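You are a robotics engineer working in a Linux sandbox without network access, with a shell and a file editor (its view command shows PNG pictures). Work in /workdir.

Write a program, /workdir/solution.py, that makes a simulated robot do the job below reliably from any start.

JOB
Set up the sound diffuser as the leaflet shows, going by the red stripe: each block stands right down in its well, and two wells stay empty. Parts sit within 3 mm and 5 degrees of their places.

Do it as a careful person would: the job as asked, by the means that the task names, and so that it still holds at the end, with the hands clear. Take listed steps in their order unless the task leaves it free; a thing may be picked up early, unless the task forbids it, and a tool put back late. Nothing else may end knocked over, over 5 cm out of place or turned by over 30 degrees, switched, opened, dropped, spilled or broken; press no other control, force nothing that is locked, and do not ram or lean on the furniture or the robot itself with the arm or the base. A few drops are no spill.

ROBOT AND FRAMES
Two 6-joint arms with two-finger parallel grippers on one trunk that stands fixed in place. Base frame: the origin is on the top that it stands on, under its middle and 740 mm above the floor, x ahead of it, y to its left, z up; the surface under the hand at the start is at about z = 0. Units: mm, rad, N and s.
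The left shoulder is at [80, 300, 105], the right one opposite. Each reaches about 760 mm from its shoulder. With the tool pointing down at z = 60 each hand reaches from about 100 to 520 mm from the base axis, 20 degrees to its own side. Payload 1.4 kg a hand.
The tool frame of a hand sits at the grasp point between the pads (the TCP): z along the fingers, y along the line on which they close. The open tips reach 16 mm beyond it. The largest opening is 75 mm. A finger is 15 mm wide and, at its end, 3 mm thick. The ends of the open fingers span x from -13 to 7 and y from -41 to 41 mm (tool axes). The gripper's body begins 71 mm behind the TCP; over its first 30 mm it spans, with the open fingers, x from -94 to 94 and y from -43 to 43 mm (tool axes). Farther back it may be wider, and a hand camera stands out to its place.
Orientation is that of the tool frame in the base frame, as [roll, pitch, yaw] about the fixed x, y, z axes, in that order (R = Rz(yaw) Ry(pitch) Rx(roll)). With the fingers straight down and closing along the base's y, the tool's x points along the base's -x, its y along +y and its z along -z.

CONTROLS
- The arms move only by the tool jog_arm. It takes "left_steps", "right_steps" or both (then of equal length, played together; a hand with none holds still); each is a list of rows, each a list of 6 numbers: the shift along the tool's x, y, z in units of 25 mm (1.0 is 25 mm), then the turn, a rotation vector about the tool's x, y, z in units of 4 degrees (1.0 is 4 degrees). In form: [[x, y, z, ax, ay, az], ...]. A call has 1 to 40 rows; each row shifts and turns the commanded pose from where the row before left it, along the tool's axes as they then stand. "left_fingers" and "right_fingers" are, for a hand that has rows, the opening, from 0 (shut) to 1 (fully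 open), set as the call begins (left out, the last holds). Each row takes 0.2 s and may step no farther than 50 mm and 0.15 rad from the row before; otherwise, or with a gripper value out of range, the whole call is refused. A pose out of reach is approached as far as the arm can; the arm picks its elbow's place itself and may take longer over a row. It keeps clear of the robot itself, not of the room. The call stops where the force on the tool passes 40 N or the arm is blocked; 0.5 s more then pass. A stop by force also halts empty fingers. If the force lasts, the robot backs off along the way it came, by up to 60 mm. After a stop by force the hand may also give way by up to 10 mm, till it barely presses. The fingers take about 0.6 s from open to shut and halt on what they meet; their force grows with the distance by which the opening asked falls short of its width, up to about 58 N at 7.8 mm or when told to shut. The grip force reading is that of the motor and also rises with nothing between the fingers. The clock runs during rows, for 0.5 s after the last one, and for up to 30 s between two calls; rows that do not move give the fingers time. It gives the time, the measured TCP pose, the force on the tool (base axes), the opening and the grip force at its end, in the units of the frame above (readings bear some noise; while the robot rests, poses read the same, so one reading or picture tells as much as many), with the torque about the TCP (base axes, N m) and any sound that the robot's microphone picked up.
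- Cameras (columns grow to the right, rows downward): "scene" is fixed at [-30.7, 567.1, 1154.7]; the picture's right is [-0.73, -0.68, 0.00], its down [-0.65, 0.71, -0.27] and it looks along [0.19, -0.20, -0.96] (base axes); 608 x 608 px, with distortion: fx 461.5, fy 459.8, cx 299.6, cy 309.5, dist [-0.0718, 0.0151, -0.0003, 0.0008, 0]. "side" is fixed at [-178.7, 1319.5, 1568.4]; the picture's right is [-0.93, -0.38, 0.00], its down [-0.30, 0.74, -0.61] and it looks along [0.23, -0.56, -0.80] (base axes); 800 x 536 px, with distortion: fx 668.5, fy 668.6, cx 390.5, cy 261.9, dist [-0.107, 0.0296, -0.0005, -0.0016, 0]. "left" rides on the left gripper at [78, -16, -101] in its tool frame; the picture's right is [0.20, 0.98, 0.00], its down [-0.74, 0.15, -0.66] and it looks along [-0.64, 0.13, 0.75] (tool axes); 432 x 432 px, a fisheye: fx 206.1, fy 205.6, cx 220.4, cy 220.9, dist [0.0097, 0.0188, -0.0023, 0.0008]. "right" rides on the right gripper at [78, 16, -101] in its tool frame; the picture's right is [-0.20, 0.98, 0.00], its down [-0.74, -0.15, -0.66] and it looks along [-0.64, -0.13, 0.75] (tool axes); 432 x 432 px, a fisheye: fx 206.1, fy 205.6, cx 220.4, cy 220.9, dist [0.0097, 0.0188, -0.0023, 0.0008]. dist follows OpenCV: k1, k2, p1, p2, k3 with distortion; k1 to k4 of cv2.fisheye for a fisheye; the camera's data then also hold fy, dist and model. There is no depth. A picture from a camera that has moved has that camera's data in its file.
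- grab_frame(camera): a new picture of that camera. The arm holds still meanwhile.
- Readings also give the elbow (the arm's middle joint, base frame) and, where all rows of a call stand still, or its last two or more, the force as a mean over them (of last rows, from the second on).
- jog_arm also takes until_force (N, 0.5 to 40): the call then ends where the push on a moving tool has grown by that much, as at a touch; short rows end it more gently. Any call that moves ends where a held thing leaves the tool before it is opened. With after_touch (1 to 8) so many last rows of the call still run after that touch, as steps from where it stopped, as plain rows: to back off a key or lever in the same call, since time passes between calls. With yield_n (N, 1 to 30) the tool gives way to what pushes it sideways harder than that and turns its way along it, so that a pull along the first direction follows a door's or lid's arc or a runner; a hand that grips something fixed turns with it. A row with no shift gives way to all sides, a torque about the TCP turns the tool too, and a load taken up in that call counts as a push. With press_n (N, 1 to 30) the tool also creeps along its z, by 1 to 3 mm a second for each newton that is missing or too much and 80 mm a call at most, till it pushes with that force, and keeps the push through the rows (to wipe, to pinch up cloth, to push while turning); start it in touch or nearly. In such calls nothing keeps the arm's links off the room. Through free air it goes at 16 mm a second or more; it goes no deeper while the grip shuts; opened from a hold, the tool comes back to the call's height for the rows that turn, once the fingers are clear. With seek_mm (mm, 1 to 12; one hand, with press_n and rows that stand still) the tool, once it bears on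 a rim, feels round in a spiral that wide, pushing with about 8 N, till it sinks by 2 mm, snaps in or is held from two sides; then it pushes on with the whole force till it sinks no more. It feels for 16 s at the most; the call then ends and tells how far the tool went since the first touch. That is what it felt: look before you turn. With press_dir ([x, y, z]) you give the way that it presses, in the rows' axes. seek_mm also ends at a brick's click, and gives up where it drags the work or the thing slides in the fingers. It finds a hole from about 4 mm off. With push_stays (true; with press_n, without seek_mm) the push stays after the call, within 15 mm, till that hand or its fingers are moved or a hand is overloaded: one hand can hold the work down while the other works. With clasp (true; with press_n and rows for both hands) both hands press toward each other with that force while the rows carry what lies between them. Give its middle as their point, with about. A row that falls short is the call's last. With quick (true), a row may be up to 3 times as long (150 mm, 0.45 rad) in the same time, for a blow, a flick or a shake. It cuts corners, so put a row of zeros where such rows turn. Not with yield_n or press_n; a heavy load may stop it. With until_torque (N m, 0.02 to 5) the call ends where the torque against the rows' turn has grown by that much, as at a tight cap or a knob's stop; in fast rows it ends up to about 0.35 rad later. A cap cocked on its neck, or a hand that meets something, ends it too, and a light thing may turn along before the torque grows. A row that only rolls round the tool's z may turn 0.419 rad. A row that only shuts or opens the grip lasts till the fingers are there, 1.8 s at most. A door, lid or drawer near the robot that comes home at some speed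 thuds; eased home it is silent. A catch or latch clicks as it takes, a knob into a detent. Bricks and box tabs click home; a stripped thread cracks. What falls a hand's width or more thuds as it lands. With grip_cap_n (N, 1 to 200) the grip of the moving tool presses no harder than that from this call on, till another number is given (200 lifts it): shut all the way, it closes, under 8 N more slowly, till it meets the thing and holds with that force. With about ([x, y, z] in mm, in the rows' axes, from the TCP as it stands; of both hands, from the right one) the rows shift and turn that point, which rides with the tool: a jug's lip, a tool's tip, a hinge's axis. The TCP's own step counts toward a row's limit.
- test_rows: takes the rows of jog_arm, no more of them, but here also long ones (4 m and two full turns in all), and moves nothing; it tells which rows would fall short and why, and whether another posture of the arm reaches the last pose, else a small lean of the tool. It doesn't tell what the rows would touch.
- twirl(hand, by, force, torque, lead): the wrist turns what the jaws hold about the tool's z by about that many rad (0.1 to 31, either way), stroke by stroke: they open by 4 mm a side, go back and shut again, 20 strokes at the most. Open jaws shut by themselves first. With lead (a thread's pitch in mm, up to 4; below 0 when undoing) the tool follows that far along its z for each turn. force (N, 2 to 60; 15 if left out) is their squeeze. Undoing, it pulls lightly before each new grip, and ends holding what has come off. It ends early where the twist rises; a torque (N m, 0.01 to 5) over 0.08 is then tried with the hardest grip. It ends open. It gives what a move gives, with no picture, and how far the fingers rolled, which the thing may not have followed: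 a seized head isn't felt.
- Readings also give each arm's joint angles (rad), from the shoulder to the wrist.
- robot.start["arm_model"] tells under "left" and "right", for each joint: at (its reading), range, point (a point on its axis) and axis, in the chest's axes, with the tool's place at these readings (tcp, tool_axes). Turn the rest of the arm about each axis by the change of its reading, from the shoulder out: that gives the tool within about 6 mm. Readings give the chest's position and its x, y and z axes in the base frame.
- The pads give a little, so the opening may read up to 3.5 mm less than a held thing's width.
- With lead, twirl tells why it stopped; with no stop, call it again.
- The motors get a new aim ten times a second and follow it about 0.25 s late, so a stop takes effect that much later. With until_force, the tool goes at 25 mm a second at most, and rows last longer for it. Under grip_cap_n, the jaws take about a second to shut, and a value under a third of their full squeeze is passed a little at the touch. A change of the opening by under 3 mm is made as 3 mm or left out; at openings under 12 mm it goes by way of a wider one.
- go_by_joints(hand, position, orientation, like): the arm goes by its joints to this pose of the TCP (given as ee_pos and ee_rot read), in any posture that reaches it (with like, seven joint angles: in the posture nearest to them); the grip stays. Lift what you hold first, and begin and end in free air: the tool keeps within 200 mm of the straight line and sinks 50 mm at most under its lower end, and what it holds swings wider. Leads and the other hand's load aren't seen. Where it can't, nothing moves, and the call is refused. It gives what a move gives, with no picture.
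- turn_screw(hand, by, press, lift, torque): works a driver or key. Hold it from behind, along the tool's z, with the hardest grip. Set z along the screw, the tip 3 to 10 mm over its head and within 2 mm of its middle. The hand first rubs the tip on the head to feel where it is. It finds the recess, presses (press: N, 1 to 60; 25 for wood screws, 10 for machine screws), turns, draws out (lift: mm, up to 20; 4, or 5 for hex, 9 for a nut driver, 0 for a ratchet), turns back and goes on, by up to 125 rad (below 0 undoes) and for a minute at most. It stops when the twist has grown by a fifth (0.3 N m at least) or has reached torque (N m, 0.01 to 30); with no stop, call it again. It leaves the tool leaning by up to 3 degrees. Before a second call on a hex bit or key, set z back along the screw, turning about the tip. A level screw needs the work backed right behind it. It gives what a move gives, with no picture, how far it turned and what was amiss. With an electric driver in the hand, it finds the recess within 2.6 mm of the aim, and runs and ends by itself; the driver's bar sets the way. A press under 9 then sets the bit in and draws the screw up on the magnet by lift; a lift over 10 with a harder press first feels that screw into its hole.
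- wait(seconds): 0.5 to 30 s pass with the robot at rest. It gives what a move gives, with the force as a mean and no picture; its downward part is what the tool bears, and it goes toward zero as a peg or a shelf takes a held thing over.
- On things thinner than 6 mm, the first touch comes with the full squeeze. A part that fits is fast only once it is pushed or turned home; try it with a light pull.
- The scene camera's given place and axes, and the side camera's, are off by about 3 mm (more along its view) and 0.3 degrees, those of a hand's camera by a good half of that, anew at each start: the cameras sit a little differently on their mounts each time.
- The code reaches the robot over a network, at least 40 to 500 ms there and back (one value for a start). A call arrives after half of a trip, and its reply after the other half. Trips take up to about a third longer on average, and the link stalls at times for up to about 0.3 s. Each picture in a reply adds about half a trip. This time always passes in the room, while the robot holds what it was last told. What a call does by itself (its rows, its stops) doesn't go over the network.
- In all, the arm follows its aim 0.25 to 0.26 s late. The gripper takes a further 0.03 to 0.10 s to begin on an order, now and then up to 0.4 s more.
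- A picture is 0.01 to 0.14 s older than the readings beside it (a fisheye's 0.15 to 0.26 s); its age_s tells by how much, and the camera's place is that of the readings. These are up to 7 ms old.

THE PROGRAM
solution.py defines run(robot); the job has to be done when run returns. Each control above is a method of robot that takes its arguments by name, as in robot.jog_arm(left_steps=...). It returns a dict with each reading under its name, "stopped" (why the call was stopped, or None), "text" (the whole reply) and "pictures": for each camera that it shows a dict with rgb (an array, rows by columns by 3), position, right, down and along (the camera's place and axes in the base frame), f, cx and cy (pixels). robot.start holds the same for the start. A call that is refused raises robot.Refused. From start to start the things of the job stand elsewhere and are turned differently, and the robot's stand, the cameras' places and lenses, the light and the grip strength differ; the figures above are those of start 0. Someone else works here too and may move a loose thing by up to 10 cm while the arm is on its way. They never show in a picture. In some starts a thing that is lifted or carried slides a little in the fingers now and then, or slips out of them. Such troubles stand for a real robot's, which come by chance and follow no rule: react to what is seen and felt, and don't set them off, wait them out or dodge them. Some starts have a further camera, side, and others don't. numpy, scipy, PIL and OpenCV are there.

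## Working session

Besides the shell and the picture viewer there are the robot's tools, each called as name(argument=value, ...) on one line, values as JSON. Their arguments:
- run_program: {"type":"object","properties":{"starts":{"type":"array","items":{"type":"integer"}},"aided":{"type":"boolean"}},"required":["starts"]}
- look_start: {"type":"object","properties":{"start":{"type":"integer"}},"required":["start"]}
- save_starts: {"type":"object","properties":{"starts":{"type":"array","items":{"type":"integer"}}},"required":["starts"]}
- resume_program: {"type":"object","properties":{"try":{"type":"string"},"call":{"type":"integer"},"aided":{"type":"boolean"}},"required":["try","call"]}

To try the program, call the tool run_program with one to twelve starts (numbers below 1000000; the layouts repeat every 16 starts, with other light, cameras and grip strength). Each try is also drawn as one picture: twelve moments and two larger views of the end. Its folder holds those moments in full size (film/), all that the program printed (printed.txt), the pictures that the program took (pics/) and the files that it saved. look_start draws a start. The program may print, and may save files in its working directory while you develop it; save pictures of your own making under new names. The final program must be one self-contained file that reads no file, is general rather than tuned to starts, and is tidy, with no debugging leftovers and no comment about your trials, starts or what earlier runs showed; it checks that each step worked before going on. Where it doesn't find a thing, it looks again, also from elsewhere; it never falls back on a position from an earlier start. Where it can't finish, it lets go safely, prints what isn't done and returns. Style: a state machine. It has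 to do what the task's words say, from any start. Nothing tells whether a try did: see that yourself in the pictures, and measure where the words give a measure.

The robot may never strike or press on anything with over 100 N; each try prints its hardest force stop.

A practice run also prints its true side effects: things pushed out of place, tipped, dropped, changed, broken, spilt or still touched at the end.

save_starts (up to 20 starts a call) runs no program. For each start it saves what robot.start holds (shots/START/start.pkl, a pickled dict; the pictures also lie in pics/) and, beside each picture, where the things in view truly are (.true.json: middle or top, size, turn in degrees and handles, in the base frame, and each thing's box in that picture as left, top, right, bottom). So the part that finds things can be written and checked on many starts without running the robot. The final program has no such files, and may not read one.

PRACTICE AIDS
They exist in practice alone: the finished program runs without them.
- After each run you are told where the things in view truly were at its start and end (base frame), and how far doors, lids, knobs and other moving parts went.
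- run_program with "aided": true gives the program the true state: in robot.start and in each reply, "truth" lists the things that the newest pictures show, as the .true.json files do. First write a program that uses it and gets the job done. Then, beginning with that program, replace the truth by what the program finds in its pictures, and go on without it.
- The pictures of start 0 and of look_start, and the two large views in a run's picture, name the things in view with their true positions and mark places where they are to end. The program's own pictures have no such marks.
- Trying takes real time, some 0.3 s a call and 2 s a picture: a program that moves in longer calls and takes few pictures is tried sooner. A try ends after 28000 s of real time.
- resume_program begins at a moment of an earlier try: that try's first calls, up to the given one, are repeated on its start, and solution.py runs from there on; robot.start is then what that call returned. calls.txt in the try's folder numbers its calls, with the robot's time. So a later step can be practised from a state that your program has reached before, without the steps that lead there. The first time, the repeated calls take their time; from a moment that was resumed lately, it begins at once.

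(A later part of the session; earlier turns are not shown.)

```bash
cd /workdir && cat src/p7*.py
```

```text
# ---------------------------------------------------------------- the job

class Stuck(Exception):
    """The job can't go on."""


# Where the hand looks at a point from: ahead of it, left of it, height, heading and lean.
CALIBRATION_POSES = [(0, 0, 170, 0, 5), (0, -170, 190, 50, 0), (110, 0, 170, 0, 0),
                     (0, 0, 165, -80, -25), (20, 0, 255, 10, 28), (-40, 50, 205, 18, 25),
                     (0, 30, 165, 95, -25), (-50, 200, 190, -45, 0)]
CLOSE_UP_POSES = [(20, 110, 195, -35, 0), (0, 0, 195, 0, 0), (20, -110, 195, 35, 0)]
SEARCH_SPOTS = [(radius, bearing * DEG) for radius in (230, 400) for bearing in range(-75, 101, 25)]
GAUGE_STEPS = [(0, 25, 10), (0, -25, 10), (25, 0, 5), (-25, 0, 5)]

# Offsets from a well's middle, ahead and left, for one try after another. They favour the near
# side, because the wrist gives way outwards when a block meets a rim.
FEELING_STEPS = [(-0.5, 0), (-2.5, 0), (-0.5, -2), (1.5, 0), (-0.5, 2), (-4.5, 0), (3.5, 0)]
ABOVE_RIM = RIM_Z + 4 - FLOOR_Z


class Job:
    """The state machine. Each state does one step, checks it and returns the next state."""

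    def __init__(self, robot):
        self.robot = robot
        self.arm = Arm(robot, "left")
        self.calibration = self.arm.calibration
        self.planner = Planner(self.calibration)
        self.world = World()
        self.tries = collections.Counter()
        self.readings = []  # of the leaflet
        self.lost = []  # points where something has gone amiss
        self.examined = []  # blocks that have just been seen from several sides
        self.block = self.grasp = None  # the block to be taken, and the tool's pose in it
        self.held = None  # the block in the tool's frame
        self.well = None  # where it is to go; None to set it down on the table
        self.place = self.seat = None  # its pose there, in the base frame and in the diffuser's
        self.misses = 0

    def run(self):
        state = self.withdraw
        while state:
            try:
                state = state()
            except Stuck as trouble:
                print("Stopped:", trouble)
                state = self.give_up

    # -- moving and looking

    def attempt(self, what, limit):
        key = what, len(self.world.seated)
        self.tries[key] += 1
        if self.tries[key] > limit:
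            raise Stuck("could not " + what)

    def load(self):
        return [self.held.at(self.arm.tool @ self.held.pose)] if self.held else []

    def holding(self):
        return SIDE - 6 < self.arm.opening < SIDE + 3

    def pivot(self):
        return foot_of(self.held) if self.held else np.zeros(3)

    def travel(self, joints, high=False):
        """Goes over all that is known to a posture; with high, over any block that may be there."""
        if joints is None:
            return False
        world, cloud = self.world, hand_cloud(self.arm.opening)
        if self.held:
            cloud = np.vstack([cloud, self.held.skin()])
        wary = high or world.missing(self.load())
        bodies = world.bodies() + [TRUNK, UNKNOWN if wary else world.table]
        legs = self.planner.route(self.arm.joints, joints, cloud, self.pivot(), bodies)
        if legs is None or not self.arm.follow(legs, 36):
            return False
        return self.arm.trim()

    def slide(self, goal, pace=12, free=True):
        """Goes straight to a pose, downwards in stages; returns by how much it fell short."""
        path = self.planner.line(self.arm.joints, goal, self.pivot())
        if path is None:
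            return np.inf
        stages = int(max(0, (self.arm.tool - goal)[2, 3]) / 38) + 1
        marks = np.unique(np.linspace(0, len(path) - 1, stages + 1).round().astype(int))
        for first, last in zip(marks, marks[1:]):
            went = self.arm.follow([path[first:last + 1]], pace, 1.2, settle=last == marks[-1])
            if not went or self.arm.short_of(path[last]) > 10:
                break
        short = self.arm.short_of(path[-1])
        if free and short < 6:
            self.arm.trim()
        return short

    def lookout(self, radius, bearing):
        z = 200 if self.held is None else 145 + LENGTH[self.held.kind]
        return self.planner.posture(np.clip(radius + 50, 200, 470), bearing, z)

    def spot_of(self, point):
        return norm((point - self.arm.kin.base)[:2]), self.planner.bearing(point)

    def look(self):
        view = self.arm.look()
        view.measure_light(self.world.bodies())
        return view

    def overview(self):
        """The scene camera's view, put together from pictures with the arm swung to either side."""
        whole, close_views = None, []
        side = np.sign(self.planner.bearing(self.arm.tool[:3, 3]) + 0.1)
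        for bearing in (15 + 75 * side, 15 - 75 * side):
            self.travel(self.lookout(300, bearing * DEG), high=True)
            if self.calibration.sightings:
                close_views.append(self.look())
            view = View(self.robot.grab_frame(camera="scene")["pictures"]["scene"])
            view.mask_balls(self.arm.kin.outline(self.arm.joints))
            whole = whole or view
            fresh = view.usable > whole.usable
            whole.rgb[fresh], whole.usable[fresh] = view.rgb[fresh], 1
        whole.measure_light(self.world.bodies())
        self.world.table = Table(whole, close_views, self.world.bodies())
        return whole

    def views_of(self, spots):
        for spot in spots:
            if self.travel(self.lookout(*spot), high=True):
                yield self.look()

    def views_about(self, point, places):
        """Views from places that are given from a point, facing away from the arm's base."""
        radius, bearing = self.spot_of(point)
        facing = level_pose(*self.arm.kin.base, bearing) @ pose((np.clip(radius, 190, 480), 0, 0))
        for *place, heading, lean in places:
            tool = facing @ pose(place, tool_axes(heading * DEG, lean * DEG))
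            if self.travel(self.planner.eased(tool), high=True):
                yield self.look()

    def views_round(self, point):
        """Ever wider views in search of something that was last seen at a point."""
        yield self.look()
        yield from self.views_of([self.spot_of(point)])
        yield self.overview()
        bearing = self.planner.bearing(point)
        yield from self.views_of(sorted(SEARCH_SPOTS, key=lambda spot: abs(spot[1] - bearing)))

    def suspects(self):
        """Points where a missing block may be, from ever wider views."""
        while self.lost:
            yield self.lost.pop()
        for view in itertools.chain([self.world.table.view], self.views_of(SEARCH_SPOTS)):
            for kind in self.world.missing():
                yield from self.world.stray([view], kind).spots()[:2]

    # -- states: getting ready

    def withdraw(self):
        """Draws both hands in and swings the right arm out of the left one's way."""
        for arm, radius, bearing in ((Arm(self.robot, "right"), 270, -70), (self.arm, 200, 75)):
            planner = Planner(arm.calibration)
            stops = [arm.joints] + [planner.posture(radius, b * DEG, 200) for b in (0, bearing)]
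            if not arm.follow([np.linspace(a, b, 20) for a, b in zip(stops, stops[1:])], 36):
                raise Stuck("could not draw the " + arm.hand + " arm in")
        return self.find_frame

    def find_frame(self):
        """Finds the frame at the start, and again whenever it may have been moved."""
        world = self.world
        if world.frame:
            views = self.views_round(world.frame.centre)
        else:
            views = itertools.chain([self.overview()], self.views_of(SEARCH_SPOTS))
        for view in views:
            if world.find_frame(view, self.load()):
                return self.carry if self.held else self.search if world.plan else self.calibrate
        self.attempt("find the frame", 1)
        return self.find_frame

    def calibrate(self):
        self.attempt("calibrate the arm on the frame", 3)
        world, calibration = self.world, self.calibration
        misfit = 0
        for view in self.views_about(world.frame.centre, CALIBRATION_POSES):
            if world.match_frame(view, [], calibration.doubt(self.arm.joints),
                                 24 if calibration.sightings else 45):
                misfit = calibration.learn(self.arm.joints, view.pose)
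                self.readings.append(read_leaflet(view))
        frame = find_frame(self.overview(), [], [])
        moved = frame is not None and frame.offset(world.frame) > 4
        if len(calibration.sightings) >= 6 and misfit < 4 and not moved:
            return self.read_plan
        calibration.forget()
        world.frame = frame
        return self.calibrate if frame else self.find_frame

    def read_plan(self):
        """Takes the plan once two pictures of the leaflet agree on it."""
        def more_readings():
            for bearing, lean in itertools.product(range(-5, 60, 9), (25, 12)):
                if self.travel(self.planner.posture(210, bearing * DEG, 190, lean * DEG), high=True):
                    yield read_leaflet(self.look())

        plans = []
        for plan, leaflet in itertools.chain(self.readings, more_readings()):
            if plan and plan in plans:
                self.world.plan, self.world.leaflet = plan, leaflet
                return self.survey
            plans.append(plan)
        raise Stuck("could not read the leaflet")

    def survey(self):
        """Finds the trays and the blocks, and looks at each block from close by."""
        world = self.world
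        world.trays = find_trays(world.table.view, world.frame)
        world.take_stock(world.table.view)
        blocks = sorted(world.loose, key=lambda block: -block.centre[1])
        for view in self.views_of(self.spot_of(block.centre) for block in blocks
                                  if not block.seen_close and block in world.loose):
            world.take_stock(view)
        world.table.note_clutter(world.bodies())
        return self.search if world.missing() else self.choose

    def search(self):
        """Looks from several sides where something has gone amiss, then wherever a block may be."""
        self.attempt("find the next block", 10)
        world, tried = self.world, []
        self.overview()
        for point in self.suspects():
            if any(norm((point - other)[:2]) < 70 for other in tried):
                continue
            tried.append(point)
            views = list(self.views_about(point, CLOSE_UP_POSES))
            if world.frame.distance(point * (1, 1, 0)) < 30:
                views = [view for view in views if world.track_frame(view) is not None]
                if not views:
                    self.lost.append(point)
                    return self.find_frame
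                world.check_seats(views, world.seated)
            if views:
                self.examined += world.examine(views, point)
            if not (self.lost or world.missing()):
                break
        world.table.note_clutter(world.bodies())
        return self.choose

    # -- states: taking a block

    def wanted(self):
        """The blocks of which one has to be taken next."""
        world = self.world
        return world.astray()[:1] or [block for block in world.loose if block.kind == world.due()]

    def choose(self):
        """Picks the next block of the leaflet's current step, its well and the grasp."""
        world, blocks = self.world, self.wanted()
        if world.due() is None:
            return self.inspect
        if not blocks:
            self.attempt(f"find another {world.due()} block", 1)
            return self.search
        self.attempt(f"set the next {world.due()} block", 20)
        if blocks[0].kind != world.due() or len(world.astray()) > 1:
            return self.rearrange
        wells = world.open_wells(world.due())
        picks, tools = zip(*(self.planner.rate_pick(world, block) for block in blocks))
        places = self.planner.rate_wells(world, wells, but=blocks[0] if len(blocks) == 1 else None)
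        if not (np.isfinite(places).any() or world.astray()):
            raise Stuck(f"the hand can't get at the next {world.due()} block's well")
        merit = np.array(picks)[:, None] + places
        pairs = zip(*linear_sum_assignment(np.maximum(merit.max(2), -100), maximize=True))
        b, w = max(pairs, key=lambda pair: merit[pair].max())
        if merit[b, w].max() < (-28 if tilt_of(blocks[b].pose) > 10 * DEG else -100):
            return self.rearrange
        self.block, self.well = blocks[b], wells[w]
        self.grasp = inverse(self.block.pose) @ tools[b][merit[b, w].argmax()]
        return self.approach

    def rearrange(self):
        """Picks a block to set down on the table: a wanted one, else one that is in its way."""
        world, blocks = self.world, self.wanted()
        skin = np.vstack([block.skin() for block in blocks])
        gaps = {block: block.distance(skin).min() for block in world.loose if block not in blocks}
        for block in blocks + sorted((b for b in gaps if gaps[b] < 90), key=gaps.get):
            merit, tools = self.planner.rate_pick(world, block)
            if np.isfinite(merit).any():
                merit += np.maximum(self.planner.detours(world, block)[2], -1000)
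                self.block, self.well = block, None
                self.grasp = inverse(block.pose) @ tools[merit.argmax()]
                return self.approach
        raise Stuck(f"the hand can't get at the next {blocks[0].kind} block")

    def approach(self):
        """Goes over the block and makes sure that it is where it is thought to be."""
        world, block = self.world, self.block
        planned = block.pose @ self.grasp
        self.arm.fingers(PICK_OPENING)
        if not self.travel(self.planner.eased(raised(planned, HOVER))):
            return self.missed
        count = len(world.loose)
        blocks = [b for b in world.near(block.centre, 130) if b is block or b not in self.examined]
        fitting, _ = world.confirm([self.look()], blocks)
        if len(world.loose) < count or block not in fitting + self.examined:
            return self.missed
        change = twist_between(planned, block.pose @ self.grasp)
        return self.take if norm(change[:3]) < 7 and norm(change[3:]) < 6 * DEG else self.choose

    def take(self):
        goal = self.block.pose @ self.grasp
        if self.slide(raised(goal, HOVER - 5)) < 5 and self.slide(goal) < 5:
            self.arm.fingers(0)
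            if self.holding():
                self.world.loose.remove(self.block)
                sides = inverse(self.arm.tool) @ self.block.pose @ SYMMETRIES
                self.held = self.block.at(gripped(max(sides, key=lambda T: 3 * T[1, 1] - T[2, 2])))
                self.misses, self.examined = 0, []
                return self.carry
            self.arm.fingers(PICK_OPENING)
        self.slide(raised(goal, HOVER))
        return self.missed

    def missed(self):
        self.planner.failures.append(self.block.pose @ self.grasp)
        self.lost.append(self.block.centre)
        return self.search

    def dropped(self):
        self.lost.append(self.load()[0].centre)
        self.held = None
        self.arm.fingers(PICK_OPENING)
        return self.search

    # -- states: setting a block down

    def target(self, height):
        """The tool's pose with the held block this high over its place."""
        return shifted(self.place @ inverse(self.held.pose), (0, 0, height))

    def bring(self, height):
        """Brings the block this high over its place, or as high as the arm can hold it there."""
        postures = (self.planner.eased(self.target(h), self.pivot())
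                    for h in np.arange(height, ABOVE_RIM, -6))
        arrived = self.travel(next((joints for joints in postures if joints is not None), None))
        if not self.holding():
            return self.dropped
        if arrived:
            return self.gauge
        self.planner.failures.append(self.target(0))
        self.misses += 1
        return self.find_frame

    def carry(self):
        """Brings the block over its well, or over another one that suits the way it is held."""
        self.attempt("set the held block down", 30)
        world = self.world
        if self.well and self.misses < len(FEELING_STEPS):
            for well in [self.well] + world.open_wells(self.held.kind):
                places = world.block_in(well).pose @ SYMMETRIES
                merit = self.planner.rate(places @ inverse(self.held.pose), world.bodies(),
                                          RELEASE_OPENING, world.rise(well))
                if np.isfinite(merit).any():
                    place = places[merit.argmax()]
                    facing = turn((0, 0, self.planner.bearing(place[:3, 3])))
                    self.place = shifted(place, facing[:, :2] @ FEELING_STEPS[self.misses])
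                    self.well, self.seat = well, inverse(world.frame.pose) @ self.place
                    return self.bring(world.rise(well))
        return self.park

    def park(self):
        """Brings the block over a free spot of the table, from where it can be taken better."""
        blocks, onward, _ = self.planner.detours(self.world, self.held)
        places = np.reshape([block.pose @ SYMMETRIES for block in blocks], (-1, 4, 4))
        merit = self.planner.rate(places @ inverse(self.held.pose), self.world.obstacles(),
                                  RELEASE_OPENING, HOVER)
        if not np.isfinite(merit).any():
            raise Stuck("there is no room to set a block down")
        merit += np.repeat(np.maximum(onward, -1000), len(SYMMETRIES))
        self.well, self.place = None, places[merit.argmax()]
        return self.bring(25)

    def aim(self, view):
        """Takes the block's place from where this view has the frame; False if that has gone."""
        frame = self.world.track_frame(view, self.load())
        if frame is not None:
            self.place = frame @ self.seat
        return frame is not None

    def gauge(self):
        """Sees how the block sits in the fingers. Two views have to agree on any slide."""
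        opinions, start = [self.held], self.arm.tool
        for step in GAUGE_STEPS:
            view = self.look()
            if not self.holding():
                return self.dropped
            seen = match_load(view, self.held, self.arm.tool, self.world.bodies())
            if self.well and not self.aim(view):
                return self.find_frame
            if min(seen.offset(other) for other in opinions) < 3:
                break
            opinions.append(seen)
            self.slide(shifted(start, step))
        self.held = seen
        if len(opinions) == 1:
            return self.align if self.well else self.set_down
        self.misses = min(self.misses, 1)
        return self.carry

    def align(self):
        """Steers the block down between its neighbours till it hangs just over its well."""
        for tolerance in np.arange(1.0, 3.5, 0.3):
            off = foot_of(self.load()[0]) - foot_of(self.held.at(self.place))
            if norm(off[:2]) < tolerance and off[2] < ABOVE_RIM + 5:
                return self.insert
            short = self.slide(self.target(off[2] if norm(off[:2]) > 3 else ABOVE_RIM))
            if not self.holding():
                return self.dropped
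            if short > 6 or not (self.aim(self.look()) or self.misses):
                break
        self.misses += 1
        return self.carry

    def insert(self):
        short = self.slide(self.target(-1.5), pace=5, free=False)
        if not self.holding():
            return self.dropped
        self.misses += 1
        return self.release if short < 6 + self.misses / 2 else self.carry

    def let_go(self):
        self.arm.fingers(RELEASE_OPENING)
        above, self.held = self.target(30), None
        self.slide(above, pace=16)

    def release(self):
        """Lets go in the well and sees that the block stays right down in it."""
        self.let_go()
        world, view = self.world, self.look()
        world.seated.append(self.well)
        if world.track_frame(view) is not None:
            world.check_seats([view], [self.well])
        if self.well in world.seated:
            return self.choose
        self.lost.append(self.place[:3, 3])
        return self.search

    def set_down(self):
        short = self.slide(self.target(-2), pace=6, free=False)
        if not self.holding():
            return self.dropped
        if short > 12:
            self.planner.failures.append(self.target(0))
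            return self.carry
        self.world.loose.append(self.held.at(self.place))
        self.let_go()
        if not self.world.confirm([self.look()], self.world.loose[-1:])[0]:
            self.lost.append(self.place[:3, 3])
        if self.misses >= len(FEELING_STEPS):
            self.lost.append(self.world.frame.centre)
        return self.search if self.lost else self.choose

    # -- states: the end

    def inspect(self):
        """Looks over the whole diffuser from several sides."""
        self.attempt("check the finished diffuser", 3)
        world = self.world
        views = [view for view in self.views_about(world.frame.centre, CLOSE_UP_POSES)
                 if world.track_frame(view) is not None]
        if not views:
            return self.find_frame
        world.check_seats(views, world.seated)
        if world.due() is None:
            return self.finish
        self.lost.append(world.frame.centre)
        return self.search

    def give_up(self):
        """Puts a held block back where it came from or, failing that, down where it is."""
        if self.held:
            self.place = self.block.pose @ self.grasp @ self.held.pose
            if not self.travel(self.planner.eased(self.target(25), self.pivot())):
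                load = self.load()[0]
                self.place = shifted(load.pose, (0, 0, -load.corners()[:, 2].min()))
            self.slide(self.target(0), pace=6, free=False)
            self.place = self.load()[0].pose
            self.let_go()
        return self.finish

    def finish(self):
        """Takes the hand clear and says how the job stands."""
        world = self.world
        self.travel(self.lookout(200, 80 * DEG), high=True)
        if not world.plan:
            print("Not done: no block has been set.")
        for row, col in sorted(set(world.plan) - set(world.seated)):
            print(f"Not done: the {world.plan[row, col]} block in row {row + 1} from the stripe,",
                  f"well {col + 1} from the left.")
        if world.plan and world.due() is None:
            print(f"Done: all {len(world.seated)} blocks stand in their wells.")


def run(robot):
    Job(robot).run()
```

```bash
cd /workdir && cat src/p0*.py src/p6*.py
```

```text
"""Sets up the sound diffuser as its leaflet shows.

The left hand reads the plan from the leaflet, calibrates its own joints on the
frame's grid and then sets the blocks in the leaflet's order, short ones first.
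Every grasp and every insertion is guided and checked by fitting box models of
the things to the pictures. The job itself is the state machine at the end.

Units: mm, rad, N. Poses are 4 x 4 matrices in the base frame.
"""
import collections
import functools
import itertools

import cv2
import numpy as np
from scipy import ndimage
from scipy.optimize import linear_sum_assignment
from scipy.spatial.transform import Rotation

DEG = np.pi / 180

# The kit. The frame's x axis points away from its red stripe, its y axis to the left.
SIDE = 36.0
LENGTH = {"white": 45.0, "orange": 70.0, "teal": 95.0, "brown": 120.0}
ORDER = sorted(LENGTH, key=LENGTH.get)
ROWS, COLS, EMPTY_WELLS, TRAYS = 4, 5, 2, 2
PITCH, WALL = 41.2, 3.7
PLATE_Z, FLOOR_Z, RIM_Z = 24.0, 25.0, 39.0
FRAME_HALF = (105.0, 125.0)
STRIPE_X, STRIPE_HALF = -96.0, (6.6, 104.0)
TRAY_HALF, TRAY_FLOOR_Z, TRAY_RIM_Z = (64.0, 163.0), 5.0, 13.0
PANEL_HALF = (51.0, 61.0)  # the leaflet's view from above, in the frame's axes
SHEET_MIDDLE, SHEET_HALF = (86.0, 128.0), (149.0, 210.0)  # the sheet, from that panel's middle
WORK_AREA = ((-150.0, 700.0), (-450.0, 950.0))
UNKNOWN_HEIGHT = 125.0  # allowed for things that haven't been measured

# Each material in neutral light (RGB): facing up, facing sideways, and how much its hue varies.
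PAINT = {
    "table": ((150, 157, 138), (105, 110, 93), 0.04),
    "wood": ((150, 127, 90), (85, 67, 42), 0.045),
    "slate": ((76, 74, 72), (45, 44, 43), 0.05),
    "red": ((170, 60, 55), (110, 36, 32), 0.18),
    "white": ((222, 221, 219), (138, 130, 115), 0.045),
    "orange": ((208, 144, 80), (120, 68, 29), 0.08),
    "teal": ((80, 152, 151), (41, 79, 71), 0.14),
    "brown": ((116, 88, 72), (61, 43, 31), 0.045),
}
MATERIALS = list(PAINT)


# ---------------------------------------------------------------- geometry

def turn(vector):
    return Rotation.from_rotvec(vector).as_matrix()


def turn_of(matrix):
    return Rotation.from_matrix(matrix).as_rotvec()


def pose(position=(0, 0, 0), axes=None):
    out = np.eye(4)
    out[:3, 3] = position
    if axes is not None:
        out[:3, :3] = axes
    return out


def level_pose(x, y, z, yaw):
    return pose((x, y, z), turn((0, 0, yaw)))


def inverse(T):
    return pose(-T[:3, :3].T @ T[:3, 3], T[:3, :3].T)


def apply(T, points):
    return np.asarray(points, float) @ T[:3, :3].T + T[:3, 3]


def shifted(T, offset):
    return pose(T[:3, 3] + offset, T[:3, :3])


def nudged(T, twist):
    """T shifted by twist[:3] and turned about its own origin by twist[3:] (base axes)."""
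    return pose(T[:3, 3] + twist[:3], turn(twist[3:]) @ T[:3, :3])


def twist_between(A, B):
    return np.r_[B[:3, 3] - A[:3, 3], turn_of(B[:3, :3] @ A[:3, :3].T)]


def yaw_of(T):
    return np.arctan2(T[1, 0], T[0, 0])


def tilt_of(T):
    return np.arccos(min(1.0, abs(T[2, 2])))


def wrap(angle, period=2 * np.pi):
    return (angle + period / 2) % period - period / 2


def norm(vectors):
    return np.linalg.norm(vectors, axis=-1)


def spread(across, up, tilt, yaw):
    """Covariance of a twist, from its deviations in mm and degrees."""
    return np.diag(np.square([across, across, up, tilt * DEG, tilt * DEG, yaw * DEG]))


CORNERS = np.array(list(itertools.product((-1.0, 1.0), repeat=3)))
QUARTER_TURNS = np.array([pose(axes=turn((0, 0, k * np.pi / 2))) for k in range(4)])
LYING = pose(axes=turn((0, np.pi / 2, 0)))
SYMMETRIES = np.vstack([QUARTER_TURNS, pose(axes=turn((np.pi, 0, 0))) @ QUARTER_TURNS])


class Body:
    """A rigid thing made of boxes, each given as (pose in the thing, half size, material)."""

    def __init__(self, kind, place, parts, bulk=None):
        self.kind, self.pose, self.parts = kind, place, parts
        self.bulk = bulk or parts  # fewer boxes that fill the same room
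        self.trust, self.seen_close = 0.0, False

    @property
    def centre(self):
        return self.pose[:3, 3]

    def at(self, place):
        return Body(self.kind, place, self.parts, self.bulk)

    def boxes(self):
        return [(self.pose @ local, half, material) for local, half, material in self.parts]

    def corners(self):
        return np.vstack([apply(T, CORNERS * half) for T, half, _ in self.boxes()])

    def offset(self, other):
        """How far the corners lie from those of the same thing in another pose, at most."""
        return norm(self.corners()[:, None] - other.corners()).min(1).max()

    def distance(self, points):
        """How far points lie outside the thing; below zero inside it."""
        nearest = np.inf
        for local, half, _ in self.bulk:
            beyond = np.abs(apply(inverse(self.pose @ local), points)) - half
            nearest = np.minimum(nearest, norm(np.maximum(beyond, 0))
                                 + np.minimum(beyond.max(-1), 0))
        return nearest

    def skin(self):
        """Points all over the thing's first box."""
        T, half, _ = self.boxes()[0]
        return apply(T, box_skin(-half, half, 9))


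def box_skin(low, high, spacing):
    ticks = [np.linspace(a, b, int(np.ceil((b - a) / spacing)) + 1) for a, b in zip(low, high)]
    grid = np.stack(np.meshgrid(*ticks), -1).reshape(-1, 3)
    return grid[((grid == low) | (grid == high)).any(1)]


def slab(x, y, half_x, half_y, low, high, material):
    return pose((x, y, (low + high) / 2)), np.array([half_x, half_y, (high - low) / 2]), material


def make_block(kind, place):
    half = LENGTH[kind] / 2
    return Body(kind, place, [slab(0, 0, SIDE / 2, SIDE / 2, -half, half, kind)])


def foot_of(block):
    return apply(block.pose, (0, 0, -LENGTH[block.kind] / 2))


def make_frame(place):
    parts = [slab(0, 0, *FRAME_HALF, 0, PLATE_Z, "slate"),
             slab(STRIPE_X, 0, *STRIPE_HALF, PLATE_Z, PLATE_Z + 0.4, "red")]
    eaves = RIM_Z - WALL / 2
    walls = [level_pose((i - ROWS / 2) * PITCH, 0, 0, np.pi / 2) for i in range(ROWS + 1)]
    walls += [level_pose(0, (j - COLS / 2) * PITCH, 0, 0) for j in range(COLS + 1)]
    for wall, wells in zip(walls, [COLS] * (ROWS + 1) + [ROWS] * (COLS + 1)):
        half = (wells * PITCH + WALL) / 2
        local, size, _ = slab(0, 0, half, WALL / 2, PLATE_Z, eaves, "wood")
        ridge = pose((0, 0, eaves), turn((np.pi / 4, 0, 0)))
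        parts += [(wall @ local, size, "wood"),
                  (wall @ ridge, np.array([half, WALL / 8 ** 0.5, WALL / 8 ** 0.5]), "wood")]
    grid = slab(0, 0, (ROWS * PITCH + WALL) / 2, (COLS * PITCH + WALL) / 2, 0, RIM_Z, "wood")
    return Body("frame", place, parts, [parts[0], grid])


def make_tray(place):
    x, y = TRAY_HALF
    parts = [slab(0, 0, x, y, 0, TRAY_FLOOR_Z, "wood")]
    for side in (-1, 1):
        parts += [slab(side * (x - 2), 0, 2, y, TRAY_FLOOR_Z, TRAY_RIM_Z, "wood"),
                  slab(0, side * (y - 2), x, 2, TRAY_FLOOR_Z, TRAY_RIM_Z, "wood")]
    return Body("tray", place, parts)


def make_leaflet(panel):
    sheet, with_stand = (slab(*SHEET_MIDDLE, *SHEET_HALF, back, 0, "white") for back in (-4, -40))
    return Body("leaflet", panel, [sheet], [with_stand])


UNKNOWN = Body("unknown", pose(), [slab(0, 0, 2000, 2000, 0, UNKNOWN_HEIGHT, "table")])
TRUNK = Body("trunk", pose(), [slab(-35, 0, 55, 55, 0, 800, "slate")])  # with room to spare


def well_pose(well, z):
    """Pose over a well in the frame. Row 0 lies at the stripe, column 0 at the left."""
    row, col = well
    return pose(((row - (ROWS - 1) / 2) * PITCH, ((COLS - 1) / 2 - col) * PITCH, z))



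# ---------------------------------------------------------------- what stands where

WELL_PLAY = spread(0.5, 0.3, 0.3, 1)


class World:
    """The things on the table, as far as they have been seen."""

    def __init__(self):
        self.table = self.frame = self.leaflet = None
        self.plan, self.trays, self.loose, self.seated = {}, [], [], []

    def block_in(self, well):
        kind = self.plan[well]
        return make_block(kind, self.frame.pose @ well_pose(well, FLOOR_Z + LENGTH[kind] / 2))

    def bodies(self, but=None):
        things = [self.frame, self.leaflet] + self.trays + self.loose
        return ([thing for thing in things if thing is not None and thing is not but]
                + [self.block_in(well) for well in self.seated if well != but])

    def obstacles(self, but=None):
        return self.bodies(but) + [TRUNK, self.table]

    def open_wells(self, kind):
        return [well for well in self.plan if self.plan[well] == kind and well not in self.seated]

    def due(self):
        """The kind of block that the leaflet's current step is about; None after the last."""
        return next((kind for kind in ORDER if self.open_wells(kind)), None)

    def missing(self, in_hand=()):
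        """The kinds of which fewer blocks are known than are still needed."""
        kinds = [block.kind for block in [*self.loose, *in_hand]]
        return [kind for kind in ORDER if kinds.count(kind) < len(self.open_wells(kind))]

    def astray(self):
        """The loose blocks that lie over the wells, the uppermost first."""
        return sorted((block for block in self.loose
                       if self.frame.distance(block.skin() * (1, 1, 0) + (0, 0, RIM_Z)).min() < 1),
                      key=lambda block: -block.centre[2])

    def rise(self, well):
        """How far a block has to rise from its well to be clear of all round it."""
        return 14 + max([RIM_Z - FLOOR_Z] + [LENGTH[self.plan[other]] for other in self.seated
                                             if 0 < norm(np.subtract(other, well)) < 1.5])

    def near(self, point, reach):
        return [block for block in self.loose if norm((block.centre - point)[:2]) < reach]

    def confirm(self, views, blocks):
        """Refits those of these blocks that the views show and forgets those that are gone.

        Returns the ones that fit, and those whose colour is there but whose edges aren't.
        """
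        fitting, doubtful = [], []
        for block in sorted(blocks, key=lambda b: norm(b.centre - views[0].pose[:3, 3])):
            others = self.bodies(but=block)
            colour, showing = colour_evidence(views, block, others)
            if showing < 0.5:
                continue
            rest = at_rest(block, self.trays)
            seen = block.at(block.pose if rest is None else rest)
            doubt = spread(2, 1.5, 2, 3) if rest is None else spread(3, 0.8, 0.3, 4)
            trust = match_block(views, seen, others, doubt)
            if trust:
                block.pose, block.trust, block.seen_close = seen.pose, trust, True
                fitting.append(block)
            elif colour < 0.3:
                self.loose.remove(block)
            else:
                doubtful.append(block)
        return fitting, doubtful

    def take_stock(self, view):
        """Brings the standing blocks up to date with a view."""
        def near(block):
            return not view.fisheye or norm(block.centre - view.pose[:3, 3]) < 380

        for block in self.confirm([view], list(filter(near, self.loose)))[1]:
            if not block.seen_close:
                self.loose.remove(block)
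        for block in filter(near, find_standing(view, self.bodies())):
            block.seen_close = view.fisheye
            self.loose.append(block)
        self.loose.sort(key=lambda block: -block.trust - block.seen_close)
        self.loose = [block for kind in ORDER for block in
                      [b for b in self.loose if b.kind == kind][:len(self.open_wells(kind))]]

    def stray(self, views, kind):
        return StrayColour(views, kind, self.bodies(), self.table)

    def examine(self, views, point):
        """Brings the blocks round a point up to date, however they lie; returns those found."""
        found, doubtful = self.confirm(views, self.near(point, 200))
        self.loose = [block for block in self.loose if block not in doubtful]
        while True:
            strays = [self.stray(views, kind) for kind in self.missing()]
            finds = [stray.block_near(spot) for stray in strays
                     for spot in [s for s in stray.spots() if norm((s - point)[:2]) < 220][:3]]
            block = max(filter(None, finds), key=lambda find: find.trust, default=None)
            if block is None:
                break
            wells = [w for w in self.open_wells(block.kind) if block.offset(self.block_in(w)) < 5]
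            self.seated += wells
            self.loose += [] if wells else [block]
            found.append(block)
        for block in doubtful:
            if block.kind in self.missing() and overlap(block, self.bodies()) < 6:
                self.loose.append(block)
        return found

    def unseated(self, views, well):
        """Whether the views show that a well's block isn't right down in it."""
        seated, block, others = self.block_in(well), self.block_in(well), self.bodies(but=well)
        colour, showing = colour_evidence(views, seated, others)
        in_place = colour + Fit(views, [(seated, WELL_PLAY)], others, (6.5, 3, 2), 0).merit(seated)
        if showing > 0.3 and colour < 0.1 or showing > 0.6 and in_place < 0.45:
            return True
        elsewhere = match_block(views, block, others, spread(2, 6, 4, 3))
        return elsewhere > max(1.3, in_place + 0.15) and block.offset(seated) > 6

    def check_seats(self, views, wells):
        """Counts wells as open again; as a fallen block may hide shorter ones, these can wait."""
        for kind in reversed(ORDER):
            faulty = [w for w in wells if self.plan[w] == kind and self.unseated(views, w)]
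            if faulty:
                self.seated = [well for well in self.seated if well not in faulty]
                break

    def find_frame(self, view, others):
        blocks = [block.at(inverse(self.frame.pose) @ block.pose)
                  for block in map(self.block_in, self.seated)]
        frame = find_frame(view, blocks, others)
        self.frame = frame or self.frame
        return frame is not None

    def match_frame(self, view, others, doubt, reach):
        """Moves the view's camera till the frame and its blocks fit; False if they don't."""
        blocks = [(self.block_in(well), WELL_PLAY) for well in self.seated]
        fit = Fit([view], [(self.frame, None)] + blocks, [*others, *self.trays, *self.loose],
                  (reach, 5, 3), 3000 if reach > 20 else 600, camera=doubt)
        return fit.share() > 0.5 and fit.count() > 60

    def track_frame(self, view, others=()):
        """The frame's pose, tilt and all, as this view has it; None if it isn't about its place.

        The view's camera is then set where it stands relative to the frame.
        """
        camera = view.pose
        found = self.match_frame(view, others, spread(2.5, 1.5, 0.4, 0.7), 14)
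        seen, view.pose = camera @ inverse(view.pose) @ self.frame.pose, camera
        change = twist_between(self.frame.pose, seen)
        if not found or norm(change[:3]) > 12 or norm(change[3:]) > 3 * DEG:
            return None
        self.frame.pose = level_pose(*seen[:2, 3], 0, yaw_of(seen))
        view.pose = self.frame.pose @ inverse(seen) @ camera
        return seen
```

```bash
cd /workdir && cat src/p2*.py
```

```text
# ---------------------------------------------------------------- finding things

MAP_CELL = 3.0
MAP_X, MAP_Y = np.meshgrid(*(np.arange(*span, MAP_CELL) for span in WORK_AREA), indexing="ij")


def to_map(view, image, z=0.0):
    """An image that goes with a view, laid out on the level plane at height z."""
    pixels = view.project(np.stack([MAP_X, MAP_Y, np.full_like(MAP_X, z)], -1))
    return sample(image.astype(np.float32), pixels)


def map_cells(points):
    return ((np.asarray(points)[..., :2] - np.min(WORK_AREA, 1)) / MAP_CELL)[..., ::-1]


def find_rectangles(view, layers, yaws, least, apart):
    """Places (x, y, yaw) where a pattern of level rectangles fits, the best first.

    layers lists (picture of chances, height, [(x, y, half x, half y, weight), ...]).
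    """
    maps = [(to_map(view, image, z), pattern) for image, z, pattern in layers if pattern]
    size = max(np.hypot(abs(x) + a, abs(y) + b) for _, pattern in maps for x, y, a, b, _ in pattern)
    ticks = np.arange(-int(size / MAP_CELL), int(size / MAP_CELL) + 1) * MAP_CELL
    offsets = np.add.outer(ticks, 1j * ticks)
    scores = np.zeros((len(yaws),) + MAP_X.shape, np.float32)
    for score, yaw in zip(scores, yaws):
        local = offsets * np.exp(-1j * yaw)
        for plan, pattern in maps:
            kernel = np.zeros(local.shape, np.float32)
            for x, y, half_x, half_y, weight in pattern:
                inside = (np.abs(local.real - x) <= half_x) & (np.abs(local.imag - y) <= half_y)
                kernel += weight * inside / inside.sum()
            score += cv2.filter2D(plan, -1, kernel, borderType=cv2.BORDER_CONSTANT)
    best, found = scores.max(0), []
    while best.max() > least and len(found) < 14:
        at = np.unravel_index(best.argmax(), best.shape)
        found.append((MAP_X[at], MAP_Y[at], yaws[scores[:, at[0], at[1]].argmax()]))
        best[np.hypot(MAP_X - MAP_X[at], MAP_Y - MAP_Y[at]) < apart] = -1
    return found


def find_frame(view, seated, others):
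    """The frame, by its stripe, its grid and its blocks. seated lists these in its own axes."""
    def matched(place, reach):
        filled = Body("frame", place, make_frame(place).parts + [b.boxes()[0] for b in seated])
        fit = Fit([view], [(filled, spread(6, 0.01, 0.01, 2))], others, reaches=(reach, 3, 3),
                  search=500)
        return fit.merit(filled, 150), filled.pose

    plate = view.chance_of("slate") - view.chance_of("table")
    layers = [(view.chance_of("red"), PLATE_Z, [(STRIPE_X, 0, *STRIPE_HALF, 1.0)]),
              (plate, PLATE_Z, [(0, 0, *FRAME_HALF, 0.8)])]
    layers += [(view.chance_of(kind), FLOOR_Z + LENGTH[kind],
                [(*b.centre[:2], SIDE / 2, SIDE / 2, 0.1) for b in seated if b.kind == kind])
               for kind in ORDER]
    guesses = find_rectangles(view, layers, np.arange(0, 360, 3) * DEG, 0.25, 25)[:7]
    share, place = max((matched(level_pose(x, y, 0, yaw), 20 if view.fisheye else 8)
                        for x, y, yaw in guesses), key=lambda match: match[0], default=(0, None))
    while share > 0.5:
        rival = max((matched(place @ quarter @ pose((PITCH, 0, 0)) @ quarter.T, 3)
                     for quarter in QUARTER_TURNS), key=lambda match: match[0])
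        if rival[0] < share + 0.02:
            return make_frame(place) if rival[0] < share - 0.07 else None
        share, place = rival
    return None


def find_trays(view, frame):
    """The wooden trays, as patches of their size with bare table round them."""
    inner, outer = (0, 0, *TRAY_HALF), (0, 0, *np.add(TRAY_HALF, 15))
    layers = [(view.chance_of("wood") - view.chance_of("slate"), TRAY_RIM_Z, [(*inner, 2.0)]),
              (view.chance_of("table"), TRAY_RIM_Z, [(*inner, -4.5), (*outer, 4.0)])]
    places = find_rectangles(view, layers, np.arange(0, 180, 2) * DEG, 0.8, 200)
    return [make_tray(level_pose(x, y, 0, yaw)) for x, y, yaw in places
            if frame.distance((x, y, TRAY_RIM_Z)) > TRAY_HALF[0] / 2][:TRAYS]


def support_height(point, bodies):
    """The height of the tray or table under a point."""
    over = [body for body in bodies if body.kind == "tray"
            and body.distance(np.r_[point[:2], 2.0]) < 0]
    return TRAY_FLOOR_Z if over else 0.0


def at_rest(block, bodies):
    """The pose in which a block rests flat on the tray or table; None if it is far from that."""
    up = max(np.vstack([block.pose[:3, :3].T, -block.pose[:3, :3].T]), key=lambda axis: axis[2])
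    level = block.at(nudged(block.pose, np.r_[0, 0, 0, np.cross(up, (0, 0, 1))]))
    drop = level.corners()[:, 2].min() - support_height(block.centre, bodies)
    flat = up[2] > np.cos(3 * DEG) and abs(drop) < 7
    return shifted(level.pose, (0, 0, -drop)) if flat else None


def colour_evidence(views, block, others):
    """How well the block's colour fills its outline and stops there, and how much of it shows."""
    colours, showing = np.transpose([colour_in_view(view, block, others) for view in views])
    return np.average(colours, weights=showing + 1e-6), showing.max()


def colour_in_view(view, block, others):
    corners = view.project(block.corners())
    border = 0.25 * np.ptp(corners, axis=0)
    low = np.clip(corners.min(0) - border, -100, 900)
    high = np.clip(corners.max(0) + border, -100, 900)
    pixels = np.stack(np.meshgrid(*(np.linspace(a, b, 44) for a, b in zip(low, high))), -1)
    eye, rays, usable = view.pose[:3, 3], view.rays(pixels), view.shows(pixels)
    own, behind = Scene([block]), Scene(others)
    (face, depth), (other_face, other_depth) = own.cast(eye, rays), behind.cast(eye, rays)
    covered = own.owner[face] == 0
    seen = covered & (depth < other_depth) & usable
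    if seen.sum() < 10:
        return 0.0, 0.0
    column, row = np.rint(np.clip(pixels, 0, np.array(view.usable.shape[::-1]) - 1)).astype(int).T
    chances = view.chances[row.T, column.T]
    top, side = np.moveaxis(chances[:, :, MATERIALS.index(block.kind)], -1, 0)
    backdrop = np.take_along_axis(chances.sum(3), behind.material[other_face][..., None], 2)[..., 0]
    fill = np.where(own.normal[face, 2] > 0.6, top + 0.6 * side, side + 0.7 * top)[seen].mean()
    around = ndimage.binary_dilation(covered, iterations=6) & usable
    around &= ~ndimage.binary_dilation(covered, iterations=2)
    spill = np.maximum(top + side - backdrop, 0)[around].sum()
    return float(fill - spill / max(1, around.sum())), seen.sum() / covered.sum()


def overlap(block, others):
    skin = np.vstack([block.skin(), block.centre])
    return max([0.0] + [-body.distance(skin).min() for body in others
                        if body.kind != "tray" and norm(body.centre - block.centre) < 450])


def standing_guesses(view, kind, known):
    top, side = np.moveaxis(view.chances[:, :, MATERIALS.index(kind)], -1, 0)
    scene = Scene([body for body in known if body.kind in (kind, "leaflet")])
    taken = (scene.owner[scene.render(view, 2)] >= 0).astype(np.uint8)
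    tops = (top + 0.25 * side) * (cv2.resize(taken, top.shape[::-1]) == 0)
    pattern = [(0, 0, SIDE / 2, SIDE / 2, 1.4), (0, 0, SIDE / 2 + 9, SIDE / 2 + 9, -1.0)]
    yaws = np.arange(0, 90, 15) * DEG
    for x, y, yaw in find_rectangles(view, [(tops, LENGTH[kind] + 3, pattern)], yaws, 0.25, 25):
        z = support_height((x, y), known) + LENGTH[kind] / 2
        yield make_block(kind, level_pose(x, y, z, yaw))


def match_block(views, block, others, doubt):
    """Fits a block to the views; returns how far that can be trusted, zero if it isn't there."""
    fit = Fit(views, [(block, doubt)], others, (16 if views[0].fisheye else 6.5, 3, 2), 400)
    colour, showing = colour_evidence(views, block, others)
    trust = colour + fit.merit(block)
    return trust if min(colour, showing + 0.1, fit.share()) > 0.35 and trust > 1.1 else 0.0


def gripped(place):
    """The nearest pose (tool frame) that a block can have between the shut fingers."""
    return pose(place[:3, 3] * (1, 0, 1), turn((0, np.arctan2(place[0, 2], place[2, 2]), 0)))


def match_load(view, held, tool, others):
    """The held block (tool frame) as the view has it, allowing for ever wider slides.

    A wider slide is believed only if it fits clearly better.
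    """
    def guesses():
        for slide in (0.8, 4, 12):
            yield held.pose, slide
        if best.trust < 0.85:
            slid = [pose(axes=turn((0, angle * DEG, 0))) @ shifted(held.pose, (x, 0, z))
                    for angle in range(-75, 76, 15) for x in range(-32, 33, 8)
                    for z in range(-16, 33, 8)]
            slid.sort(key=lambda place: -np.prod(colour_in_view(view, held.at(tool @ place), [])))
            for place in slid[:6]:
                yield place, 6

    axes, best = np.kron(np.eye(2), tool[:3, :3]), None
    for guess, slide in guesses():
        load, reach = held.at(tool @ gripped(guess)), 2 + 3 * slide
        doubt = np.diag(np.square([slide, 0.6, slide, 0.3 * DEG, slide * DEG, 0.5 * DEG]))
        fit = Fit([view], [(load, axes @ doubt @ axes.T)], others, reaches=(reach, 3, 2),
                  search=int(60 * reach), finder=Outline)
        pinched = load.distance(apply(tool, [(0, 0, 0), (0, 0, FINGER_TIP)])).min() < 3
        if best is None or pinched and fit.merit(load) > best.trust + 0.07:
            best = held.at(inverse(tool) @ load.pose)
            best.trust = fit.merit(load)
    return best


def find_standing(view, known):
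    """Blocks that stand beside the known things, on the table or a tray."""
    guesses = [guess for kind in ORDER for guess in standing_guesses(view, kind, known)
               if overlap(guess, known) < 12]
    likely, found = [], []
    for guess in guesses:
        if overlap(guess, likely) < 6 and colour_evidence([view], guess, known)[0] > 0.3:
            likely.append(guess)
    for block in guesses:
        others = known + [other for other in likely
                          if other is not block and overlap(block, [other]) == 0]
        if colour_evidence([view], block, others)[0] > 0.15:
            block.trust = match_block([view], block, others, spread(3.5, 1.5, 0.3, 12))
    for block in sorted(guesses, key=lambda guess: -guess.trust):
        if block.trust and overlap(block, known + found) < 6:
            found.append(block)
    return found


class Table:
    """The table's top and the clutter on it, as an obstacle.

    How tall the clutter is isn't known, so it counts as something to shun, but never as a touch.
    """

    def __init__(self, view, close_views, known):
        self.view = view
        outline = np.rint(map_cells(view.mask_room())).astype(np.int32)
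        self.top = cv2.fillConvexPoly(np.zeros(MAP_X.shape, np.uint8), outline, 1)
        self.bare = np.any([to_map(v, ndimage.median_filter(v.chance_of("table"), 3)) > 0.4
                            for v in [view] + close_views], 0)
        self.note_clutter(known)

    def note_clutter(self, known):
        """Takes all for clutter that is neither bare table nor one of the known things."""
        scene = Scene(known)
        explained = to_map(self.view, scene.owner[scene.render(self.view, 1)] >= 0) > 0.5
        clutter = ~(self.bare | ndimage.binary_dilation(explained, iterations=3))
        bulky = ndimage.binary_opening(clutter & (to_map(self.view, self.view.usable) > 0.5),
                                       iterations=3)
        self.free_room, self.hand_room = (
            np.float32(MAP_CELL * ndimage.distance_transform_edt(~m)) for m in (clutter, bulky))

    def bears(self, points):
        return sample(self.top, map_cells(points)) > 0

    def room_at(self, point):
        """How far from a point the table is seen to be free of clutter."""
        return sample(self.free_room * self.top, map_cells(point))

    def corners(self):
        return UNKNOWN.corners()

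    def distance(self, points):
        aside = sample(self.hand_room, map_cells(points))
        return np.maximum(np.maximum(aside, UNKNOWN.distance(points)), 6)


class StrayColour:
    """Where some views have a block's colour although no known thing accounts for it."""

    def __init__(self, views, kind, known, table):
        self.views, self.kind, self.known, self.table = views, kind, known, table
        self.solids = [Body(body.kind, body.pose, body.bulk[:1]) for body in known]
        self.maps = [self._map(view) for view in views]
        half = make_block(kind, pose()).parts[0][1]
        points, normals = [], []
        for normal in np.vstack([np.eye(3), -np.eye(3)]):
            inset = (half - 4.5) * (normal == 0)
            points.append(box_skin(half * normal - inset, half * normal + inset, 10))
            normals.append(np.tile(normal, (len(points[-1]), 1)))
        self.points, self.normals = np.vstack(points), np.vstack(normals)

    def _map(self, view):
        """For each pixel, how much it speaks for such a block, and how far off the known lies."""
        scene, pixels = Scene(self.known), view.pixels()
        faces, depth = scene.cast(view.pose[:3, 3], view.rays(pixels))
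        expected = np.take_along_axis(view.chances.sum(3), scene.material[faces][..., None], 2)
        printed = [k for k, body in enumerate(self.known) if body.kind == "leaflet"]
        motley = np.isin(scene.owner[faces], printed) | ~self.table.bears(view.on_level(pixels, 0))
        gain = view.chance_of(self.kind) - np.maximum(expected[..., 0], np.where(motley, 1, 0.3))
        return np.dstack([gain * view.usable, depth]).astype(np.float32)

    def spots(self):
        """Points near which such a block may be, the likeliest first."""
        peaks, spots = [], []
        for view, (gain, depth) in zip(self.views, (np.moveaxis(m, 2, 0) for m in self.maps)):
            size = 2 * int(SIDE / 2 * view.focal[0] / view.pose[2, 3]) + 1
            blurred = cv2.blur(np.maximum(gain, 0), (size, size))
            for row, col in np.argwhere((blurred == ndimage.maximum_filter(blurred, 2 * size))
                                        & (blurred > 0.2)):
                ray = view.rays((col, row))
                peaks.append((-blurred[row, col], *view.pose[:3, 3] + ray * (depth[row, col] - 30)))
        for _, *spot in sorted(peaks):
            if all(norm(other - spot) > 55 for other in spots):
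                spots.append(np.array(spot))
        return spots

    def _cover(self, centres, turns, near):
        """How much stray colour a block covers in each pose, less how deep it sinks into things."""
        axes = turns.as_matrix().transpose(0, 2, 1)
        points, normals = centres[:, None] + self.points @ axes, self.normals @ axes
        gaps = np.min([points[..., 2]] + [body.distance(points) for body in near], 0)
        total = 0.004 * np.minimum(gaps.min(1) + 1, 0)
        for view, stray in zip(self.views, self.maps):
            gain, depth = np.moveaxis(sample(stray, view.project(points)), 2, 0)
            sight = view.pose[:3, 3] - points
            facing = np.maximum((normals * sight).sum(2), 0) / norm(sight)
            total += (gain * facing * (norm(sight) < depth + 2)).mean(1) / len(self.views)
        return total

    def guesses(self, spot):
        """The standing, lying and leaning blocks near a spot that cover the colour best."""
        random, count = np.random.default_rng(0), 160
        near = [body for body in self.solids if body.distance(spot) < 110]
        for first, tilt in ((0, 0), (90, 0), (90, 0.3), (45, 1.5)):
            centres, turns = spot[None], Rotation.from_rotvec([(0, first * DEG, 0)])
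            for scale, kept in zip(np.geomspace(1, 0.06, 10), np.geomspace(30, 3, 10).astype(int)):
                parents = np.arange(count) % len(centres)
                steps = scale * random.standard_normal((count, 6))
                steps[:len(centres)] = 0
                centres = centres[parents] + 18 * steps[:, :3]
                turns = Rotation.from_rotvec(steps[:, 3:] * (tilt, tilt, 1.2)) * turns[parents]
                cover = self._cover(centres, turns, near)
                best = np.argsort(-cover)[:kept]
                centres, turns = centres[best], turns[best]
            if cover.max() > 0.015:
                yield make_block(self.kind, pose(centres[0], turns[0].as_matrix()))

    def block_near(self, spot):
        """The block near a spot, however it lies; None if its edges don't bear it out."""
        found = []
        for block in self.guesses(spot):
            for doubt in (spread(4, 4, 8, 12), spread(2, 2, 3, 3)):
                block.trust = match_block(self.views, block, self.known, doubt)
            skin = block.skin()
            gap = min([skin[:, 2].min()] + [body.distance(skin).min() for body in self.known])
            if block.trust > 1.3 and gap < 12 and overlap(block, self.solids) < 6:
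                found.append(block)
        return max(found, key=lambda block: block.trust, default=None)


# ---------------------------------------------------------------- reading the leaflet

PANEL_CORNERS = np.array([(1, 1), (1, -1), (-1, -1), (-1, 1)], np.float32)


def quadrilateral(points):
    """The corners, clockwise in the picture, of an outline that has four straight sides."""
    hull = cv2.convexHull(points.astype(np.float32))
    rough = cv2.approxPolyDP(hull, 0.04 * cv2.arcLength(hull, True), True)[:, 0]
    if len(rough) != 4:
        return None
    lines, on_side = [], np.zeros(len(points), bool)
    for a, b in zip(rough, np.roll(rough, -1, 0)):
        local = (points - a) @ (1, 1j) / ((b - a) @ (1, 1j))
        near = (np.abs(local.imag) < 0.08) & (np.abs(local.real - 0.5) < 0.4)
        if near.sum() < 8:
            return None
        dx, dy, x, y = cv2.fitLine(points[near].astype(np.float32), cv2.DIST_HUBER, 0, 0.01,
                                   0.01)[:, 0]
        lines.append(np.array([dy, -dx, dx * y - dy * x], float))
        on_side |= np.abs(points @ lines[-1][:2] + lines[-1][2]) < 2
    corners = np.cross(np.roll(lines, 1, 0), lines)
    return (corners[:, :2] / corners[:, 2:]).astype(np.float32) if on_side.mean() > 0.8 else None


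def dark_panels(view):
    """Poses in which the leaflet's view from above could be a dark patch of this picture."""
    grey = cv2.GaussianBlur(view.rgb.min(2), (0, 0), 0.6)
    paper = cv2.morphologyEx(grey, cv2.MORPH_CLOSE, np.ones((61, 61), np.uint8))
    lens = np.diag([view.focal[0], view.focal[0], 1.0])
    model = np.column_stack([PANEL_CORNERS * PANEL_HALF, np.zeros(4)])
    for level in (0.6, 0.72):
        dark = ndimage.binary_fill_holes(grey < level * paper).astype(np.uint8)
        dark = cv2.morphologyEx(dark, cv2.MORPH_OPEN, np.ones((7, 7), np.uint8))
        for outline in cv2.findContours(dark * view.usable, cv2.RETR_LIST,
                                        cv2.CHAIN_APPROX_NONE)[0]:
            if not 700 < cv2.contourArea(outline) < 30000:
                continue
            rays = view.rays(outline[:, 0])
            axes = Rotation.align_vectors([rays.mean(0), view.pose[:3, 0]], [(0, 0, 1), (1, 0, 0)],
                                          weights=[1000, 1])[0].as_matrix()
            local = rays @ axes
            corners = quadrilateral(view.focal[0] * local[:, :2] / np.maximum(local[:, 2:], 0.1))
            for shift in range(0 if corners is None else 4):
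                _, turns, places, misfits = cv2.solvePnPGeneric(
                    model, np.roll(corners, shift, 0), lens, None, flags=cv2.SOLVEPNP_IPPE)
                for vector, place, misfit in zip(turns, places, misfits):
                    if misfit < 1.0:
                        yield pose(view.pose[:3, 3], axes) @ pose(place[:, 0], turn(vector[:, 0]))


def panel_patch(view, panel, x, y, half_x, half_y):
    """The colours in a patch of the leaflet's view from above, given in the frame's measures."""
    patch = np.array(list(itertools.product(x + half_x * np.linspace(-1, 1, 5),
                                            y + half_y * np.linspace(-1, 1, 5), [0.0])))
    pixels = view.project(apply(panel, patch * PANEL_HALF[1] / FRAME_HALF[1]))
    return np.where(view.shows(pixels)[:, None], sample(view.rgb, pixels), np.nan)


def printed_kind(colour):
    """Which block a printed colour (as a share of the paper's) stands for; None for no block."""
    red, green, blue = colour
    if red < 0.8 * green:
        return "teal"
    if blue > 0.55:
        return "white"
    if red > 0.5 and red > 1.6 * blue:
        return "orange"
    return "brown" if red > 1.17 * blue else None


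def read_leaflet(view):
    """The plan {well: kind} and the leaflet, if the picture shows all of the view from above."""
    wells = list(itertools.product(range(ROWS), range(COLS)))
    for panel in dark_panels(view):
        leaflet = make_leaflet(panel)
        if abs(panel[2, 1]) > 0.1 or panel[2, 2] < 0.1 or abs(leaflet.corners()[:, 2].min()) > 25:
            continue
        paper = np.median(panel_patch(view, panel, 0, -FRAME_HALF[1] - 16, 70, 4), 0) + 1
        red, green, blue = np.median(panel_patch(view, panel, STRIPE_X, 0, 2, 70), 0) / paper
        cells = np.array([panel_patch(view, panel, *well_pose(well, 0)[:2, 3], 8, 8)
                          for well in wells]) / paper
        if red > 1.35 * max(green, blue) and cells.std(1).mean(1).max() < 0.07:
            plan = {well: printed_kind(colour) for well, colour in zip(wells, np.median(cells, 1))}
            plan = {well: kind for well, kind in plan.items() if kind}
            if len(plan) == len(wells) - EMPTY_WELLS:
                return plan, leaflet
    return None, None
```

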